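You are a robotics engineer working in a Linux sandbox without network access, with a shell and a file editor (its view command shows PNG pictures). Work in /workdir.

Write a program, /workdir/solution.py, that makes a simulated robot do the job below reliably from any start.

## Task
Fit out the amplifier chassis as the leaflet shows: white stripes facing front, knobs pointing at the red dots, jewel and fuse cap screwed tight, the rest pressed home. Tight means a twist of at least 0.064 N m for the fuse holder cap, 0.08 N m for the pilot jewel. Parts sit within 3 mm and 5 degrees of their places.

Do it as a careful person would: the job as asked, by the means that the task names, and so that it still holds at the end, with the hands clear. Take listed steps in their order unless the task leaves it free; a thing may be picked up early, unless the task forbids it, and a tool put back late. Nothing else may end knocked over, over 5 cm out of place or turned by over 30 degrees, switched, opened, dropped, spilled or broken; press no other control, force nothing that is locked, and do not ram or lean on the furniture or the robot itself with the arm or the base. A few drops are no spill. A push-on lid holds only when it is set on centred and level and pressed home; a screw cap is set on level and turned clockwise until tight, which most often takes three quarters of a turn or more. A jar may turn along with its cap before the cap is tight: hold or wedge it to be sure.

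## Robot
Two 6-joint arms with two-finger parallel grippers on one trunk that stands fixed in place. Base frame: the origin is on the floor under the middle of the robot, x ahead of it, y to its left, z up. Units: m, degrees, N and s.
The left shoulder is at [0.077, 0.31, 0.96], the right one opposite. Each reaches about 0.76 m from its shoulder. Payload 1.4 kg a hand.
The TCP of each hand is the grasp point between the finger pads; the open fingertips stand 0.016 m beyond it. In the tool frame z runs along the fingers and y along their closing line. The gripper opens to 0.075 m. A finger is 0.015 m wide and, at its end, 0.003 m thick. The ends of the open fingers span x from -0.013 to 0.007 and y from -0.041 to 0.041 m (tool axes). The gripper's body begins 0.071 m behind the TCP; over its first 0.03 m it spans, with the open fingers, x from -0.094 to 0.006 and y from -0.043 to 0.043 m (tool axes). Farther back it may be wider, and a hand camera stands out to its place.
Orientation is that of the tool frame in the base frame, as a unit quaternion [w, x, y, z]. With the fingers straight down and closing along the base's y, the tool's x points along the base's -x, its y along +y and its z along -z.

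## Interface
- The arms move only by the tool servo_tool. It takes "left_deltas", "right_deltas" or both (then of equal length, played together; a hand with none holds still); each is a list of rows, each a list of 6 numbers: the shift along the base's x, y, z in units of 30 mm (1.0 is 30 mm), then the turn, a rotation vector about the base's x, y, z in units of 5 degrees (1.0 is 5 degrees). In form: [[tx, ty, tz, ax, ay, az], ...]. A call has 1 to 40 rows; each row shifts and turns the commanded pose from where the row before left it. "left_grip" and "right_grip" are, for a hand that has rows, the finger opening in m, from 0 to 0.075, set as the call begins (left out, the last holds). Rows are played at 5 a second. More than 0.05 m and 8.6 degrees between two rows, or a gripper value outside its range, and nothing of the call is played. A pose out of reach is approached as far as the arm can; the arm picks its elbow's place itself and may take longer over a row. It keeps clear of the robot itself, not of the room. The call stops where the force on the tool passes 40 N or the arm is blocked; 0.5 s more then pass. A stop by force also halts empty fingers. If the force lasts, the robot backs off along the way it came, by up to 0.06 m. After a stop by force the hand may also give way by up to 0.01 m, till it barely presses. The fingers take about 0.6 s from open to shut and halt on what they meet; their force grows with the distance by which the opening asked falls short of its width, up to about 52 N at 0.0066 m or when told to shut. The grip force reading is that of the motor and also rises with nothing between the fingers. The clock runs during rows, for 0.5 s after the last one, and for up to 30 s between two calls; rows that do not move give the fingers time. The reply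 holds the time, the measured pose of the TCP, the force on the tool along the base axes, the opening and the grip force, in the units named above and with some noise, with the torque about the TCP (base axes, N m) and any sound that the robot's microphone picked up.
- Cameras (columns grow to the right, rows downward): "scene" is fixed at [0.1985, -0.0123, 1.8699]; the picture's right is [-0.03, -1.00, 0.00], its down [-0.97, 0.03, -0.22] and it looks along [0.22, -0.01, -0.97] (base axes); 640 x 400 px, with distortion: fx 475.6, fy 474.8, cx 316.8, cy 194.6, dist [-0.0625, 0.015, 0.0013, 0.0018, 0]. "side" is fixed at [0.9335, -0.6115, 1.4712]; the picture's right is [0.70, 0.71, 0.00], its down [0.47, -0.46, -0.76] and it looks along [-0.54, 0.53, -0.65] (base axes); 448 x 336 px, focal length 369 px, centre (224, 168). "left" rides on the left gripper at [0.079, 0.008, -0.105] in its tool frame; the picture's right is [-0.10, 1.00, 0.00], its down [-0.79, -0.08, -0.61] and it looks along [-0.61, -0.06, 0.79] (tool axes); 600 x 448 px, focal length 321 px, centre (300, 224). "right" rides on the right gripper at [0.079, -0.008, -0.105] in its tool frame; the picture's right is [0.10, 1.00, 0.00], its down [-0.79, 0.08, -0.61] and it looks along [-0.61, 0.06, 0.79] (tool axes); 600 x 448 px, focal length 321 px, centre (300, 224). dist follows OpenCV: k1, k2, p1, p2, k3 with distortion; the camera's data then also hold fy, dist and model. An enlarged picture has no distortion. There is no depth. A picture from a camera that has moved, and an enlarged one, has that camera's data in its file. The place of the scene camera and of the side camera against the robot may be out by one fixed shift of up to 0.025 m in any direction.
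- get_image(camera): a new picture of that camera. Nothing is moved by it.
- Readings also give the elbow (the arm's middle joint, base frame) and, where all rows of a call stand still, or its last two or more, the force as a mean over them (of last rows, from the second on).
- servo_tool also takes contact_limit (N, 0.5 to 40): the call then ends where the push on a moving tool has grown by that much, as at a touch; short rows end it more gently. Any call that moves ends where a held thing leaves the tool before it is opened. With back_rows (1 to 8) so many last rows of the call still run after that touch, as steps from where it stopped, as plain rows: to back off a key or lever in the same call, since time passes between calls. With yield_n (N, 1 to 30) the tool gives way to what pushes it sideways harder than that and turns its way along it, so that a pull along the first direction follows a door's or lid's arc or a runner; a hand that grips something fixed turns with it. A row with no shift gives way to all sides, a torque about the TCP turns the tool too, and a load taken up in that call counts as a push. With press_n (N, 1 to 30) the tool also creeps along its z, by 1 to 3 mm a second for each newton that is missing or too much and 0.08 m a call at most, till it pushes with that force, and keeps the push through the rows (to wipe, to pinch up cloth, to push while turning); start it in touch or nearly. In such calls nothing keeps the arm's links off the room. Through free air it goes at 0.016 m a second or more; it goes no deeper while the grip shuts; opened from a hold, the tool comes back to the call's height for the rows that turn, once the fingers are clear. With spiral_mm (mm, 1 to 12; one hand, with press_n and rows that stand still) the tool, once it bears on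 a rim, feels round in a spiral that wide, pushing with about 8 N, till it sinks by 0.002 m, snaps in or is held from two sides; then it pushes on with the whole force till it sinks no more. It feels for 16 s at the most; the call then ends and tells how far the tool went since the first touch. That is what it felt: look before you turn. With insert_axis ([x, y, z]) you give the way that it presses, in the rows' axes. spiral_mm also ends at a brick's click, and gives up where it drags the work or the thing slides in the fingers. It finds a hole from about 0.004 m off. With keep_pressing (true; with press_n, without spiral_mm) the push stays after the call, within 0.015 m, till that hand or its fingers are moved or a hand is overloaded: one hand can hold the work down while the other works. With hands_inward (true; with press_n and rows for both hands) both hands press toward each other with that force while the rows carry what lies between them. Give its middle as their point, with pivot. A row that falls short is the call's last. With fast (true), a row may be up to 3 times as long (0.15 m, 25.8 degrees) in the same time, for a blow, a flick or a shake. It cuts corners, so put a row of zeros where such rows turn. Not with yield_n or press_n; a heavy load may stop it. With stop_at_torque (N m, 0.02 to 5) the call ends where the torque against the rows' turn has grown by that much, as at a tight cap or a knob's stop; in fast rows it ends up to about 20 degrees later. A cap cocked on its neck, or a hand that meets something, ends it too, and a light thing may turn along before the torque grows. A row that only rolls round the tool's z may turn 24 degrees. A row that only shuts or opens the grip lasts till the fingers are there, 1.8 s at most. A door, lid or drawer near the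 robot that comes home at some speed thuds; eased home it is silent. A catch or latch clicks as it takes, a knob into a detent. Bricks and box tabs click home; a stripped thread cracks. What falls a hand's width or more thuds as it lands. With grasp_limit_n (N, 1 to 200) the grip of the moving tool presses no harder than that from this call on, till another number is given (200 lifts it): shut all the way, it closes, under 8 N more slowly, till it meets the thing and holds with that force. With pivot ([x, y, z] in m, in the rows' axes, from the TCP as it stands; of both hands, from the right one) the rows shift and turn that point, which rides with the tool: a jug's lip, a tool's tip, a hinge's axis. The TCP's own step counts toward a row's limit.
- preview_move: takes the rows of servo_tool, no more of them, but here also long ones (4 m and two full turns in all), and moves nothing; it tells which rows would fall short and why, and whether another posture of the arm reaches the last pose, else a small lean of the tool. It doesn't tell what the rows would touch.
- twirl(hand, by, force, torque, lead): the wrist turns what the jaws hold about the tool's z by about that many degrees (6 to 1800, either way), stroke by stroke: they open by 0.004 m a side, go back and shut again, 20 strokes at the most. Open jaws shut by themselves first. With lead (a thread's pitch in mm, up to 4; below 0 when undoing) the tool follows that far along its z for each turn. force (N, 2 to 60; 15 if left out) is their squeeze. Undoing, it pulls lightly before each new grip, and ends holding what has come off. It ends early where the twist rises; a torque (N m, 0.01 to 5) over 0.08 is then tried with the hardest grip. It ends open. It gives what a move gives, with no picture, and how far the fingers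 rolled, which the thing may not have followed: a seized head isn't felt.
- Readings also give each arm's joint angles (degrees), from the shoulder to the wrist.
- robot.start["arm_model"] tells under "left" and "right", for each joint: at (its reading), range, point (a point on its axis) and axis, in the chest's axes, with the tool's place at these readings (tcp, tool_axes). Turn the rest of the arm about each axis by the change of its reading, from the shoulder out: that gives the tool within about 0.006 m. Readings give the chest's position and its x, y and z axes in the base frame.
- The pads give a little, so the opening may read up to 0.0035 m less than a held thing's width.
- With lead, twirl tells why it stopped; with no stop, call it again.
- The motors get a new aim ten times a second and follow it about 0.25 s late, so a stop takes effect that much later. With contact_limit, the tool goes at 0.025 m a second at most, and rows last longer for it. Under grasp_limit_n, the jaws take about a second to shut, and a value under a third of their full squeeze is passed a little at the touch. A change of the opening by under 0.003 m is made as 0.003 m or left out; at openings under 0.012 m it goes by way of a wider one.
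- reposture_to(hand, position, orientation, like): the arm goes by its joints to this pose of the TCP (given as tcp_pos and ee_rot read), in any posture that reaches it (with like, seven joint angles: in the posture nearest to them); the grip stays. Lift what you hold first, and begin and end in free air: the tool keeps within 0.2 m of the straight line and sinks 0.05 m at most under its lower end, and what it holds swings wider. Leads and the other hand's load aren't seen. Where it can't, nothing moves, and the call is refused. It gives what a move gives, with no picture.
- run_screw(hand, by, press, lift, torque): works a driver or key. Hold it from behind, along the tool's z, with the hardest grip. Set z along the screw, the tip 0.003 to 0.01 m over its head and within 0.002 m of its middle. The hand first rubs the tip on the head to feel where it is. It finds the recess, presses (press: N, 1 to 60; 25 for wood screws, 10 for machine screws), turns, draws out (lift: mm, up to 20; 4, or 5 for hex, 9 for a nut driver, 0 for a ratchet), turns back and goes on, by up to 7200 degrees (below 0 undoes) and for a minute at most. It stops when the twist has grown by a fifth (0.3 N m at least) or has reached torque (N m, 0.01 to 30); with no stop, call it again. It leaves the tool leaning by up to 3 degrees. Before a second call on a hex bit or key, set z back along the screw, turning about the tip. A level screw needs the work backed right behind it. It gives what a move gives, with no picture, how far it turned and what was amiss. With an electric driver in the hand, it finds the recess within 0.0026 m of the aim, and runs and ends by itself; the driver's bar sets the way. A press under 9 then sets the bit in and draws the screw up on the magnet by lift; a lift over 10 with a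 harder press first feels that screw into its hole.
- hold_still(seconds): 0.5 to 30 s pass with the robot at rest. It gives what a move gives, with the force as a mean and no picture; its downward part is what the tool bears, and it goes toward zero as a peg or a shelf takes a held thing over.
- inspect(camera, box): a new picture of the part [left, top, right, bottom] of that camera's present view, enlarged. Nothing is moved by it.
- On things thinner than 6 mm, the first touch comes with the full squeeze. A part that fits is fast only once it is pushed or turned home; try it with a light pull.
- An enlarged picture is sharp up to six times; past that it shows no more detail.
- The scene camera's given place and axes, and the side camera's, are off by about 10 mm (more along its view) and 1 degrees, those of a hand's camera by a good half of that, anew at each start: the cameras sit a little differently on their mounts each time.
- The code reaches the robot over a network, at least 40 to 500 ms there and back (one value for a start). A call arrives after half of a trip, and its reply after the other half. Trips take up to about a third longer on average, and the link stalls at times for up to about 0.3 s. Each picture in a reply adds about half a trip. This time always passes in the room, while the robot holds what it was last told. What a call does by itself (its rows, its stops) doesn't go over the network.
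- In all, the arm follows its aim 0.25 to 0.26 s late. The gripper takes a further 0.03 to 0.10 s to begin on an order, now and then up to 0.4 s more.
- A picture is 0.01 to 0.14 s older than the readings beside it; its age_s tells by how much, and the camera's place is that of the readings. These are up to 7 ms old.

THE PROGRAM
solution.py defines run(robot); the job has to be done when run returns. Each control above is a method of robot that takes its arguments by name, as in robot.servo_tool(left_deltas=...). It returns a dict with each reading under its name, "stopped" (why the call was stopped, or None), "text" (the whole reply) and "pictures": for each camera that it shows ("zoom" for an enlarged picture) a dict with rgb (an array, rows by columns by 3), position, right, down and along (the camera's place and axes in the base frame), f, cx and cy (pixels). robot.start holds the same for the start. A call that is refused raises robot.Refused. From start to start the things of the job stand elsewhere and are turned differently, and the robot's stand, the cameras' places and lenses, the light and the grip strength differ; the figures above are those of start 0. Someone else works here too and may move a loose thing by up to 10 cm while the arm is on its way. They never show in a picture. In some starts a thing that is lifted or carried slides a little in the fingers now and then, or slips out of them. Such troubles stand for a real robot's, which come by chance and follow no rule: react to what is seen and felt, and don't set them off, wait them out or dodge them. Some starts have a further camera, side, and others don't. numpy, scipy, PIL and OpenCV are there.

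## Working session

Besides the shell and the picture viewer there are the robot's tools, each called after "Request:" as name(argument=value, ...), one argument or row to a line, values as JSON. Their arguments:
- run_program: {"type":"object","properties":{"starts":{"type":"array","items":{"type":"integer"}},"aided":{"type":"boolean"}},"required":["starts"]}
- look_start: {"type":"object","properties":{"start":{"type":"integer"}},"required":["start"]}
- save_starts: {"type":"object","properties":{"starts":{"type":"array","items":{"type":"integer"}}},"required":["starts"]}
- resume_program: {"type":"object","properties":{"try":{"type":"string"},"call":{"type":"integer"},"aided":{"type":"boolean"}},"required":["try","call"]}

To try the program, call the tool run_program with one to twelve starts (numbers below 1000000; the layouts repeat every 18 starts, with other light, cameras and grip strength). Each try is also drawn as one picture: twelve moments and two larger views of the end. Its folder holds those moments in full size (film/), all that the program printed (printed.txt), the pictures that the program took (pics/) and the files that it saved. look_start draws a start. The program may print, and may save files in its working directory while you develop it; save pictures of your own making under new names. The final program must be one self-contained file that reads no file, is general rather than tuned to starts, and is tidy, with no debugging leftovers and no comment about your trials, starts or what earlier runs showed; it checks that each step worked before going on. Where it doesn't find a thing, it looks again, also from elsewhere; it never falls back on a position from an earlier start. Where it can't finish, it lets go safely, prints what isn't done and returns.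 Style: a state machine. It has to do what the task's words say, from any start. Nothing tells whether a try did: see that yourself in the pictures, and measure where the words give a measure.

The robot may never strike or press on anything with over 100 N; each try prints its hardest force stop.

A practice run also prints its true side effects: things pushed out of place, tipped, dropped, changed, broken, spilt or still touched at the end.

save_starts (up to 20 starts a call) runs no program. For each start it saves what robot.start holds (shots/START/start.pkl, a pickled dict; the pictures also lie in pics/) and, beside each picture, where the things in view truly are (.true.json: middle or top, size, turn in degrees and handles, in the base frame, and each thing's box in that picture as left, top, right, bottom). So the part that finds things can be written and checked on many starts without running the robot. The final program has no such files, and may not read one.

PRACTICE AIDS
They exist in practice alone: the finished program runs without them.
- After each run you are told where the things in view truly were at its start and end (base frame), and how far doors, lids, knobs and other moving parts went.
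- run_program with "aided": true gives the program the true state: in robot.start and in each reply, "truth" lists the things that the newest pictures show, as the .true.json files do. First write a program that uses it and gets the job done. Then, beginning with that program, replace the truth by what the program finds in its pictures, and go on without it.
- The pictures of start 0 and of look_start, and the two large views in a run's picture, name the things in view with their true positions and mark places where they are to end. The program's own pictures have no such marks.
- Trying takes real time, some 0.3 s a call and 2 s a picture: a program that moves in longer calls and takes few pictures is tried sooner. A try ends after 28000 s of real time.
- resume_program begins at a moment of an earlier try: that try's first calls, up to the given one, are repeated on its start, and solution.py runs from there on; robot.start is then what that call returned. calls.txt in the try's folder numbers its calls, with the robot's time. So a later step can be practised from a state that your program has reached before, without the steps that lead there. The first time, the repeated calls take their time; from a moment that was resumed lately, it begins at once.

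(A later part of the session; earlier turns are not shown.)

```bash
cd /workdir; wc -l src/*; cat src/00_head.py src/40_parts.py
```

```text
   119 src/00_head.py
   136 src/10_kin.py
   209 src/20_view.py
   105 src/30_room.py
   158 src/40_parts.py
   257 src/45_sight.py
   306 src/50_robot.py
   199 src/55_bench.py
   164 src/58_hold.py
   195 src/60_plan.py
   448 src/70_job.py
  2296 total
"""Fit out the amplifier chassis in the order of the leaflet.

All poses are 4 x 4 matrices in the frame of the chassis: origin in the middle of its top plate,
x to the back, y to the left, z up. The lettering on the plate ties every camera, and through the
hand cameras both arms, to that frame. Lengths are in metres and angles in radians.
"""
import base64
import zlib
from contextlib import suppress
from dataclasses import dataclass, field

import cv2
import numpy as np
from scipy.optimize import least_squares

MM = 1e-3
DEG = np.pi / 180
UP = np.array([0.0, 0.0, 1.0])
SIDES = {"left": 1, "right": -1}


class Trouble(Exception):
    """A step did not work out; the state machine looks again and goes on from what it sees."""


class Stopped(Trouble):
    """The robot cut a move short."""


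def trace(*args):  #DEV
    pass  #DEV


def record(*args, **more):  #DEV
    pass  #DEV


# ---------------------------------------------------------------------------------------------
# Rigid motions
# ---------------------------------------------------------------------------------------------

def unit(v):
    return v / np.maximum(np.linalg.norm(v, axis=-1, keepdims=True), 1e-12)


def wrap(angle):
    return (angle + np.pi) % (2 * np.pi) - np.pi


def length(v):
    return np.linalg.norm(v, axis=-1)


def rotation(vector):
    vector = np.asarray(vector, float)
    angle = length(vector)[..., None, None]
    skew = np.cross(np.eye(3), unit(vector)[..., None, :])
    return np.eye(3) + np.sin(angle) * skew + (1 - np.cos(angle)) * skew @ skew


def rotation_vector(matrix):
    skew = np.array([matrix[2, 1] - matrix[1, 2], matrix[0, 2] - matrix[2, 0], matrix[1, 0] - matrix[0, 1]]) / 2
    sine = np.linalg.norm(skew)
    return skew * np.arctan2(sine, (np.trace(matrix[:3, :3]) - 1) / 2) / max(sine, 1e-12)


def frame(axes=np.eye(3), origin=(0, 0, 0)):
    """Pose(s) from axes (as columns) and origin."""
    axes, origin = np.asarray(axes, float), np.asarray(origin, float)
    pose = np.zeros(np.broadcast_shapes(axes.shape[:-2], origin.shape[:-1]) + (4, 4))
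    pose[..., :3, :3], pose[..., :3, 3], pose[..., 3, 3] = axes, origin, 1
    return pose


def turn(axis, angle):
    """Pose(s) of a turn about the axis with that index."""
    angle = np.asarray(angle, float)
    pose = np.tile(np.eye(4), angle.shape + (1, 1))
    i, j = (axis + 1) % 3, (axis + 2) % 3
    pose[..., i, i] = pose[..., j, j] = np.cos(angle)
    pose[..., j, i], pose[..., i, j] = np.sin(angle), -np.sin(angle)
    return pose


def shift(x=0.0, y=0.0, z=0.0):
    return frame(origin=np.stack(np.broadcast_arrays(x, y, z), -1))


def nudge(six):
    """Pose from a shift and a rotation vector."""
    return frame(rotation(six[3:]), six[:3])


def invert(pose):
    axes = np.swapaxes(pose[..., :3, :3], -1, -2)
    return frame(axes, -(axes @ pose[..., :3, 3:])[..., 0])


def carry(pose, points):
    """Points given in the frame of the pose(s), in the outer frame."""
    points = np.asarray(points, float)
    moved = points @ np.swapaxes(pose[..., :3, :3], -1, -2)
    return moved + (pose[..., :3, 3] if points.ndim == 1 else pose[..., None, :3, 3])


def gap(start, end):
    """Shift and rotation vector, both in the outer axes, that lead from one pose to another."""
    return np.r_[end[:3, 3] - start[:3, 3], rotation_vector(end[:3, :3] @ start[:3, :3].T)]


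def advance(pose, six):
    """The pose after a shift and a turn about its own origin, both in the outer axes."""
    return frame(rotation(six[..., 3:]) @ pose[..., :3, :3], pose[..., :3, 3] + six[..., :3])


def heading(pose):
    return np.arctan2(pose[..., 1, 0], pose[..., 0, 0])


# ---------------------------------------------------------------------------------------------
# The parts: what they look like. A part's frame has its origin in the middle of its foot and z
# along its axis; its stripe faces -x, and a knob points along x.
# ---------------------------------------------------------------------------------------------

# Colours against that of the top plate, as logarithms: brightness, red over green and green over
# blue, each with its spread; last, the share of the pixels that show the surroundings instead.
MATERIALS = {
    "table": ((-.27, .15, .25), (.11, .04, .05), 0),
    "shaded table": ((-.55, .19, .32), (.22, .05, .06), 0),
    "tray": ((-.35, -.16, -.16), (.11, .04, .035), .1),
    "shaded tray": ((-.6, -.18, -.16), (.2, .04, .04), 0),
    "plate": ((-.1, 0, .01), (.18, .025, .03), 0),
    "black": ((-1.45, -.02, -.02), (.35, .1, .1), .1),
    "brown": ((-.9, .46, .28), (.35, .11, .13), .1),
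    "blue": ((-.9, -.45, -.56), (.3, .14, .15), .1),
    "red": ((-.95, 1.2, -.07), (.3, .35, .07), .1),
    "wine": ((-1.15, .72, -.04), (.35, .2, .07), .1),
    "white": ((-.03, 0, -.04), (.2, .035, .04), .1),
    "silver": ((-.1, -.01, -.04), (.3, .06, .08), .3),
    "chrome": ((-.7, .06, .05), (.5, .1, .14), .4),
    "anode": ((-.95, .03, .02), (.35, .05, .06), .15),
    "glass": ((-1, .08, .12), (.35, .1, .14), .4),
}
GROUND = {"table": .3, "shaded table": .2, "tray": .2, "shaded tray": .15}
NAMES = list(MATERIALS)
CIRCLE = np.exp(2j * np.pi * np.arange(32) / 32)


def polygon(half, step=3.0):
    """Points round a polygon, as complex numbers, from the corners of its left half."""
    corners = [complex(x, y) for x, y in half] + [complex(x, -y) for x, y in reversed(half)]
    return np.concatenate([np.linspace(a, b, int(np.ceil(abs(b - a) / step)), endpoint=False)
                           for a, b in zip(corners, corners[1:] + corners[:1])])


def loft(*rows, section=CIRCLE, step=3.0):
    """Faces and edges of a body; each row (height, radius, material) in millimetres ends one band.

    A face is its middle, its normal times its area, and its material. An edge is its middle, its
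    span, the normals on its two sides, whether it always shows, and its material.
    """
    rings, materials, seams = [(rows[0][0], 0)], [], []
    for z, radius, material in [*rows, (rows[-1][0], 0, rows[-1][2])]:
        count = int(np.ceil(np.hypot(z - rings[-1][0], radius - rings[-1][1]) / step))
        rings += list(np.linspace(rings[-1], (z, radius), count + 1)[1:])
        materials += [NAMES.index(material.rstrip("|"))] * count
        seams += [material] * count
    heights, radii = np.array(rings).T[..., None]
    here = MM * np.stack(np.broadcast_arrays(radii * section.real, radii * section.imag, heights), -1)
    beside = np.roll(here, -1, 1)
    areas = np.cross(beside[1:] - here[:-1], here[1:] - beside[:-1]) / 2
    normals = unit(areas)
    materials = np.broadcast_to(np.array(materials)[:, None, None], areas.shape[:2] + (1,))
    faces = np.concatenate([(here[1:] + here[:-1] + beside[1:] + beside[:-1]) / 4, areas, materials], -1)
    edges = []
    seams = (np.array(seams[1:]) != np.array(seams[:-1]))[:, None, None]
    for start, end, one, other, seam, material in [
            (here[:-1], here[1:], normals, np.roll(normals, 1, 1), False, materials),
            (here[1:-1], beside[1:-1], normals[1:], normals[:-1], seams, materials[1:])]:
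        sharp = seam | ((one * other).sum(-1, keepdims=True) < .8)
        edges.append(np.concatenate([(start + end) / 2, end - start, one, other, sharp, material], -1).reshape(-1, 14))
    edges = np.vstack(edges)
    return faces.reshape(-1, 7), edges[edges[:, 13] != NAMES.index("anode")]


def disc(z, radius):
    """A thin mica disc in a tube: only its rim shows."""
    return np.zeros((0, 7)), loft((z, radius, "white"), (z + .1, 0, "white"), step=99)[1]


class Kind:
    """A kind of part, in millimetres.

    `bodies` are what it looks like, `bulk` and `opaque` cylinders (foot, top, radius) that it fills and
    that can't be seen through, `mark` its most telling material and where that is, and `holds` the
    heights at which it can be gripped, with its width there.
    """

    def __init__(self, name, bodies, bulk, opaque, mark, holds):
        self.name, self.mark, self.holds = name, mark, MM * np.array(holds)
        self.faces, self.edges = (np.vstack(arrays) for arrays in zip(*bodies))
        self.length, self.radius = MM * bulk[-1][1], MM * max(radius for *_, radius in bulk)
        self.bulk, self.opaque = ([Solid.cylinder(np.eye(4), MM * radius, MM * foot, MM * top) for foot, top, radius in rows]
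                                  for rows in (bulk, opaque))
        self.profile = MM * np.array([(z, radius) for foot, top, radius in bulk
                                      for z in np.linspace(foot, top, 2 + int(top - foot) // 4)])

    def solids(self, pose):
        return [solid.moved(pose) for solid in self.bulk]

    @property
    def balls(self):
        """Balls that fill the part."""
        heights = np.linspace(.6 * self.radius, self.length - .6 * self.radius, 1 + int(self.length / self.radius))
        return np.array([(0, 0, z, 1.15 * self.radius) for z in heights])

    def middle(self, pose):
        return carry(pose, (0, 0, self.length / 2))

    def flipped(self, pose):
        return pose @ shift(z=self.length) @ turn(1, np.pi)


RECTIFIER = Kind("rectifier tube", [
    loft((0, 4.2, "black"), (11, 4.2, "black"), (11, 15.8, "brown"), (33, 15.8, "brown"), (33, 14.3, "brown"),
         (47, 18.4, "glass"), (93, 18.4, "glass"), (102.5, 15, "chrome"), (107.5, 8, "chrome"), (109, 0, "chrome")),
    loft((46, 8, "anode"), (88, 8, "anode")), disc(45, 15.5), disc(89.3, 15.5),
], [(0, 11, 4.2), (11, 43, 16), (43, 99, 18.5), (99, 109, 13)], [(11, 33, 15.8), (46, 88, 7), (93, 102, 15)], ("brown", 22),
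    [(22, 31.6), (58, 36.8), (70, 36.8), (83, 36.8)])
POWER = Kind("power tube", [
    loft((0, 4.2, "black"), (11, 4.2, "black"), (11, 15.8, "black"), (33, 15.8, "black"), (33, 14.2, "black"),
         (73.5, 14.2, "glass"), (83.5, 11.5, "chrome"), (88, 6, "chrome"), (89, 0, "chrome")),
    loft((46, 6.5, "anode"), (69, 6.5, "anode")), disc(45, 12), disc(69.7, 12),
], [(0, 11, 4.2), (11, 33, 16), (33, 80, 14.3), (80, 89, 10)], [(11, 33, 15.8), (46, 69, 6), (73.5, 83, 12)], ("black", 22),
    [(23, 31.6), (48, 28.4), (57, 28.4), (66, 28.4)])
PREAMP = Kind("preamp tube", [
    loft((7, 8.5, "glass"), (9, 10.3, "glass"), (45, 10.3, "glass"), (51, 8, "chrome"), (54.3, 1.5, "chrome"),
         (57, 1.2, "glass")),
    loft((19.5, 4.8, "anode"), (37.5, 4.8, "anode")), disc(18.7, 8.5), disc(38.3, 8.5),
], [(0, 7, 4), (7, 50, 10.4), (50, 57, 4)], [(19.5, 37.5, 4.5), (45, 51, 8.5)], ("anode", 28.5),
    [(20, 20.6), (29, 20.6), (38, 20.6)])
SHIELD = Kind("tube shield", [
    loft((.2, 12, "anode"), (0, 13.4, "silver"), (8, 13.4, "silver"), (11, 13.4, "silver|"), (60.5, 13.4, "silver"),
         (62, 13.2, "silver|"), (62, 5, "silver"), (62, 0, "chrome")),
], [(0, 62, 13.5)], [(0, 62, 13.4)], ("silver", 31), [(12, 26.8), (26, 26.8), (40, 26.8), (52, 26.8)])
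CAPACITOR = Kind("can capacitor", [
    loft((0, 4.2, "black"), (10, 4.2, "black"), (10, 17.4, "blue"), (77.8, 17.4, "blue"), (80, 15.7, "blue"),
         (80, 13.5, "blue"), (80, 0, "white")),
], [(0, 10, 4.2), (10, 80, 17.5)], [(10, 79, 17.2)], ("blue", 45), [(36, 34.8), (52, 34.8), (68, 34.8)])
BULB = Kind("pilot bulb", [
    loft((0, 4.5, "chrome"), (9, 4.5, "chrome"), (9, 6, "white"), (20, 6, "white"), (24, 4.4, "white"), (26, 1.5, "white")),
], [(0, 9, 4.5), (9, 26, 6)], [(9, 22, 5.5)], ("white", 18), [(15, 12), (17.5, 12), (20, 12)])
FUSE = Kind("mains fuse", [
    loft((0, 3.1, "chrome"), (6, 3.1, "chrome"), (26.5, 3.1, "glass"), (32, 3.1, "chrome")),
], [(0, 32, 3.1)], [(26, 32, 3)], ("chrome", 29), [(16, 6.2), (23, 6.2), (26.5, 6.2), (29.5, 6.2)])
CAP = Kind("fuse holder cap", [
    loft((0, 9.7, "black"), (18.7, 9.7, "black"), (20, 8.6, "black")),
], [(0, 20, 9.5)], [(0, 19, 9.3)], ("black", 10), [(10, 19), (14, 19)])
JEWEL = Kind("pilot jewel", [
    loft((.2, 9, "black"), (0, 11.8, "chrome"), (12, 11.8, "chrome"), (12, 10.3, "chrome"), (24, 10.3, "red"),
         (29.5, 7.7, "red"), (31.5, 4, "red"), (32, 0, "red")),
], [(0, 12, 12), (12, 32, 10.3)], [(0, 12, 11.8), (12, 26, 9.5)], ("red", 21), [(8, 23.6), (11, 23.6), (20, 20.6)])
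KNOB = Kind("pointer knob", [
    loft((0, 10.5, "wine"), (4, 10.5, "wine"), (4, 7, "wine"), (10.5, 7, "wine")),
    loft((5, 1, "wine"), (17.4, 1, "wine"), section=polygon([(18.7, .8), (0, 5.9), (-13.8, 4.7)])),
    loft((17.6, 1, "white"), (17.7, 1, "white"), section=polygon([(18.7, .85), (1, .85)])),
], [(0, 6.5, 10.5), (6.5, 18, 7)], [(0, 4, 10.5), (4, 10, 6.5), (10, 17, 4)], ("wine", 11), [(12, 14), (14, 14), (16, 14)])
TRAY_KIND = Kind("tray", [loft((15.9, 1, "tray"), (16, 1, "tray"), section=polygon([(137.5, 92.5), (-137.5, 92.5)], 8), step=.1)],
                 [(0, 16, 1)], [], ("tray", 16), [])

# The heights between which a part's white stripe runs, and the part's radius there.
STRIPES = {RECTIFIER: (15, 30, 15.8), POWER: (15, 30, 15.8), CAPACITOR: (18, 68, 17.4)}
STRIPE_WIDTH = 4 * MM
THREADED = (CAP, JEWEL)
KINDS = {kind.name: kind for kind in (CAPACITOR, RECTIFIER, POWER, SHIELD, JEWEL, KNOB, PREAMP, CAP, BULB, FUSE)}  #DEV
```

```bash
cd /workdir; cat src/45_sight.py
```

```text
# ---------------------------------------------------------------------------------------------
# Finding parts in pictures
# ---------------------------------------------------------------------------------------------

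def hidden(points, eye, solids, balls=()):
    """Which of the points the solids or the balls hide from the eye."""
    rays = unit(eye - points)
    probes = points[:, None] + rays[:, None] * 1.5 * MM * 1.18 ** np.arange(30)[:, None]
    blocked = clearance(np.concatenate([probes, 0 * probes[..., :1]], -1), solids, 0) < -.4 * MM
    if len(balls):
        toward = balls[:, :3] - points[:, None]
        ahead = np.clip((toward * rays[:, None]).sum(-1), 0, length(eye - points)[:, None] - .04)
        blocked |= (length(toward - ahead[..., None] * rays[:, None]) < balls[:, 3] + 1.5 * MM).any(1)
    return blocked


class Picture:
    """A view, prepared for matching: its edges, and the odds of each material against the bare ground."""

    def __init__(self, view, white, balls=()):
        self.view, self.balls, self.maps = view, balls, {}
        self.white = white  #DEV
        self.shown = cv2.erode(view.rgb.any(-1).astype(np.uint8), np.ones((5, 5), np.uint8)).astype(np.float32)
        logs = np.log(cv2.GaussianBlur(view.rgb.astype(np.float32), (0, 0), .8) / np.float32(white) + .05)
        self.colours = logs @ np.float32([[1 / 3, 1, 0], [1 / 3, -1, 1], [1 / 3, 0, -1]])
        slopes = cv2.Sobel(self.colours, -1, 1, 0, scale=1 / 8) + 1j * cv2.Sobel(self.colours, -1, 0, 1, scale=1 / 8)
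        doubled = (slopes ** 2).sum(-1)
        doubled *= self.shown / (np.abs(doubled) + np.float32(.03 ** 2))
        self.edges = np.dstack([doubled.real, doubled.imag])
        plate = np.full_like(self.shown, .01)
        view.paint(plate, PLATE.top(), .6)
        self.ground = sum(share * self.density(name) for name, share in GROUND.items()) + plate * self.density("plate") + .05

    def density(self, name):
        mean, spread, _ = map(np.float32, MATERIALS[name])
        return (1 + (((self.colours - mean) / spread) ** 2).sum(-1) / 6) ** -4.5 / np.float32(14 * spread.prod())

    def edge_map(self, blur):
        if blur not in self.maps:
            sharp = cv2.GaussianBlur(self.edges, (0, 0), blur)
            self.maps[blur] = (sharp - cv2.GaussianBlur(sharp, (0, 0), 2.5 * blur)) * (1 + .6 * blur)
        return self.maps[blur]

    def odds(self, name):
        if name not in self.maps:
            share = MATERIALS[name][2]
            self.maps[name] = np.clip(np.log(share + (1 - share) * self.density(name) / self.ground), -2, 2) * self.shown / 2
        return self.maps[name]

    def read(self, image, points):
        pixels = self.view.project(points).astype(np.float32)
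        return cv2.remap(image, pixels, None, cv2.INTER_LINEAR)


class Look:
    """What a picture should show of a part near some pose: stretches of edge and patches of material."""

    def __init__(self, picture, kind, pose, solids=None, patches=150):
        self.picture, view = picture, picture.view
        eye = carry(invert(pose), view.eye)
        self.scale = view.focal / max(view.depth(kind.middle(pose)), .03)

        areas = np.maximum((kind.faces[:, 3:6] * unit(eye - kind.faces[:, :3])).sum(1), 0)
        chosen = np.searchsorted(np.cumsum(areas), (np.arange(patches) + .5) * areas.sum() / patches)
        faces = kind.faces[chosen]
        rays = unit(eye - kind.edges[:, :3])
        one, other = (kind.edges[:, 6:9] * rays).sum(1) > 0, (kind.edges[:, 9:12] * rays).sum(1) > 0
        edges = kind.edges[(one != other) | (one & (kind.edges[:, 12] > 0))]

        points = np.vstack([faces[:, :3], edges[:, :3]])
        outer = ~hidden(points, eye, kind.opaque)
        placed = carry(pose, points)
        pixels = view.project(placed)
        seen = outer & view.shows(pixels, 2) & (picture.read(picture.shown, placed[None])[0] > .9)
        if solids is not None:
            seen[seen] = ~hidden(placed[seen], view.eye, solids, picture.balls)
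        self.share = seen[:patches].sum() / max(outer[:patches].sum(), 1)
        self.faces, self.patch = faces[seen[:patches]], areas.sum() / patches
        edges = edges[seen[patches:]]
        spans = (view.project(carry(pose, edges[:, :3] + edges[:, 3:6])) - pixels[patches:][seen[patches:]]) @ (1, 1j)
        weights = -spans ** 2 / np.maximum(np.abs(spans), 1e-6) / self.scale
        self.points, self.weights = edges[:, :3], np.c_[weights.real, weights.imag]
        self.span, self.area = np.abs(weights).sum(), len(self.faces) * self.patch

    def edge_support(self, poses, blur):
        """The length of the part's edges that the picture bears out, at each of these poses."""
        if not len(self.points):
            return np.zeros(len(poses))
        image = self.picture.edge_map(2 ** int(np.clip(np.log2(blur * self.scale) + .5, 0, 3)))
        return np.einsum("nmk,mk->n", self.picture.read(image, carry(poses, self.points)), self.weights)

    def colour_support(self, poses):
        """The area of the part that has the right colours, less that which has wrong ones."""
        support = np.zeros(len(poses))
        for material in np.unique(self.faces[:, 6]):
            points = carry(poses, self.faces[self.faces[:, 6] == material, :3])
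            support += self.picture.read(self.picture.odds(NAMES[int(material)]), points).sum(1)
        return support * self.patch


@dataclass
class Match:
    """A fitted pose, with how well edges and colours agree (up to about 1) and how much was in sight."""
    pose: np.ndarray
    score: float
    edges: float
    colours: float
    share: float


def fit(kind, guess, spread, pictures, solids=(), rest=None, colour=100.0, rounds=4):
    """The pose near the guess that suits the pictures best.

    Each row of `spread` is a shift and a turn about the part's middle by which the guess may be off.
    `rest`, if given, lowers poses onto what lies under them.
    """
    random = np.random.default_rng(0)
    spread, middle = np.asarray(spread, float), shift(z=kind.length / 2)
    mean, root = np.zeros(len(spread)), np.eye(len(spread))

    def poses(draws):
        moved = advance(guess @ middle, draws @ spread) @ invert(middle)
        return rest(moved) if rest else moved

    for stage in range(rounds):
        looks = [Look(picture, kind, poses(mean[None])[0], solids) for picture in pictures]
        for _ in range(3):
            draws = mean + np.vstack([0 * mean, random.normal(size=(150 if stage else 600, len(mean))) @ root])
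            tried = poses(draws)
            blur = .3 * np.sqrt(carry(tried, [(0, 0, 0), (0, 0, kind.length)])[..., :2].var(0).sum() / 4)
            scores = sum(look.edge_support(tried, blur) + colour * look.colour_support(tried) for look in looks)
            scores -= 2 * MM * (draws ** 2).sum(1) + (2.5 * kind.middle(tried)[:, 2] if rest else 0)
            best = draws[np.argsort(-scores)[:20]]
            mean = best[:3].mean(0)
            root = np.linalg.cholesky(.8 * (best - mean).T @ (best - mean) / len(best) + .2 * root.T @ root).T
    return judge(kind, poses(mean[None])[0], pictures, solids, colour)


def judge(kind, pose, pictures, solids=(), colour=100.0, blur=.3 * MM):
    looks = [Look(picture, kind, pose, solids) for picture in pictures]
    edges = sum(look.edge_support(pose[None], blur)[0] for look in looks)
    colours = sum(look.colour_support(pose[None])[0] for look in looks)
    return Match(pose, edges + colour * colours, edges / max(sum(look.span for look in looks), 1e-6),
                 colours / max(sum(look.area for look in looks), 1e-9), max(look.share for look in looks))


def upright(pose):
    return abs(pose[2, 2]) > .9


def level(points, floors):
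    """The height of what lies under each point: the table or one of these boxes."""
    heights = np.full(points.shape[:-1], TABLE)
    for floor in floors:
        over = (np.abs((points - floor.pose[:3, 3]) @ floor.pose[:3, :2]) < floor.half[:2] - 1.5 * MM).all(-1)
        heights[over] = np.maximum(heights[over], floor.pose[2, 3] + floor.half[2])
    return heights


def lowered(kind, poses, floors):
    """The poses, lowered or raised till the part touches what lies under it."""
    axis = poses[..., None, None, :3, 2]
    across = unit(np.cross(axis, (1e-6, 0, 1)))
    angles = np.array([-50, -25, 0, 25, 50])[:, None] * DEG
    under = np.cos(angles) * np.cross(axis, across) + np.sin(angles) * across
    points = poses[..., None, None, :3, 3] + axis * kind.profile[:, None, :1] + under * kind.profile[:, None, 1:]
    return shift(z=(level(points, floors) - points[..., 2]).max((-1, -2))) @ poses


def freedom(kind, pose, distance, angle):
    """The ways in which a resting part may be off a pose, for `fit`."""
    rows = [(distance, 0, 0, 0, 0, 0), (0, distance, 0, 0, 0, 0)]
    if not upright(pose):
        rows.append((0, 0, 0, *unit(np.cross(pose[:3, 2], UP)) * angle * (1.3 if kind is SHIELD else .2)))
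    if not upright(pose) or kind is KNOB:
        rows.append((0, 0, 0, 0, 0, angle))
    return rows


def rough_scores(kind, poses, picture, bare):
    """Colour support of many poses at once, where the mask `bare` is set, regardless of what hides what."""
    areas = length(kind.faces[:, 3:6])
    faces = kind.faces[np.searchsorted(np.cumsum(areas), (np.arange(144) + .5) * areas.sum() / 144)]
    rays = unit(carry(invert(poses), picture.view.eye))
    scores = np.zeros(len(poses))
    for material in np.unique(faces[:, 6]):
        own = faces[faces[:, 6] == material]
        odds = picture.read(cv2.blur(picture.odds(NAMES[int(material)]) * bare, (3, 3)), carry(poses, own[:, :3]))
        scores += (odds * np.maximum(rays @ unit(own[:, 3:6]).T, 0)).sum(1)
    return scores


def candidates(kind, picture, bare, floors):
    """Resting poses of a part that the picture suggests, the likeliest first."""
    view, (material, height) = picture.view, kind.mark
    scale = view.focal / view.depth(view.on_level(view.size / 2, TABLE))
    marks = cv2.GaussianBlur(np.maximum(picture.odds(material), 0) * bare, (0, 0), .5 * kind.radius * scale)
    step = max(1, round(.3 * kind.radius * scale))
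    coarse = marks[::step, ::step]
    order = np.argsort(-coarse.ravel())[:400]
    pixels = step * np.c_[order % coarse.shape[1], order // coarse.shape[1]][coarse.ravel()[order] > .08]
    if not len(pixels):
        return []
    yaws = turn(2, np.arange(0, 360, 15) * DEG)
    stances = [*(yaws if kind is KNOB else yaws[:1]), *(yaws @ turn(1, 90 * DEG) if kind is not KNOB else ())]
    poses = []
    for stance in stances:
        rise = max(stance[2, 2] * height * MM, kind.radius)
        ground = level(view.on_level(pixels, TRAY + rise), floors)
        spots = view.on_level(pixels, ground[:, None] + rise)
        poses.append(shift(*spots.T) @ stance @ shift(z=-height * MM))
    poses = np.concatenate(poses)
    poses = poses[np.argsort(-rough_scores(kind, poses, picture, bare))[:2000]]
    middles, chosen = kind.middle(poses), []
    while len(poses) and len(chosen) < 4:
        chosen.append(poses[0])
        others = (length(middles - middles[0]) > kind.length / 2) | (np.abs(poses[:, :3, 2] @ poses[0, :3, 2]) < .7)
        poses, middles = poses[others], middles[others]
    return chosen


def fit_resting(kind, guess, pictures, solids, floors, distance=4 * MM, angle=10 * DEG):
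    """Fits a part that stands or lies on something, trying it also the other ways round."""
    def rest(poses):
        return lowered(kind, poses, floors)

    match = fit(kind, guess, freedom(kind, guess, distance, angle), pictures, solids, rest)
    if kind is KNOB:
        turned = match.pose @ turn(2, np.arange(20, 350, 20) * DEG)
        turned = max(turned, key=lambda pose: judge(kind, pose, pictures, solids, blur=MM).score)
    elif kind is SHIELD or (kind in (PREAMP, FUSE, CAP) and not upright(guess)):
        turned = kind.flipped(match.pose)
    else:
        return match
    other = fit(kind, turned, freedom(kind, turned, 4 * MM, angle), pictures, solids, rest)
    return max(match, other, key=lambda found: found.score)


def stripe_turn(kind, pose, picture, solids):
    """The turn about its axis that a part has beyond its pose, going by its white stripe; None if that does not show."""
    foot, top, radius = MM * np.array(STRIPES[kind])
    eye, step = carry(invert(pose), picture.view.eye), .5 * DEG
    angles = np.arctan2(eye[1], eye[0]) + np.arange(-160, 161) * step
    heights = np.linspace(foot, top, 15)[:, None]
    points = carry(pose, np.stack(np.broadcast_arrays(radius * np.cos(angles), radius * np.sin(angles), heights), -1))
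    whiteness = np.median(np.log(picture.read(picture.view.rgb, points).min(-1) + 8.0), 0)
    rise, width = whiteness[10:] - whiteness[:-10], round(STRIPE_WIDTH / radius / step)
    response = np.minimum(rise[:-width], -rise[width:])
    response[hidden(points[7], picture.view.eye, solids, picture.balls)[5 + width // 2:][:len(response)]] = 0
    places = np.arange(len(response))
    weights = np.maximum(response - .5 * response.max(), 0) * (np.abs(places - np.argmax(response)) < 12)
    trace(f"  stripe {response.max():.2f} at {(np.argmax(response) + 5 + width / 2 - 160) / 2:.1f}")  #DEV
    if response.max() < .4:
        return None
    return wrap(angles[0] + (np.average(places, weights=weights) + 5 + width / 2) * step - np.pi)
```

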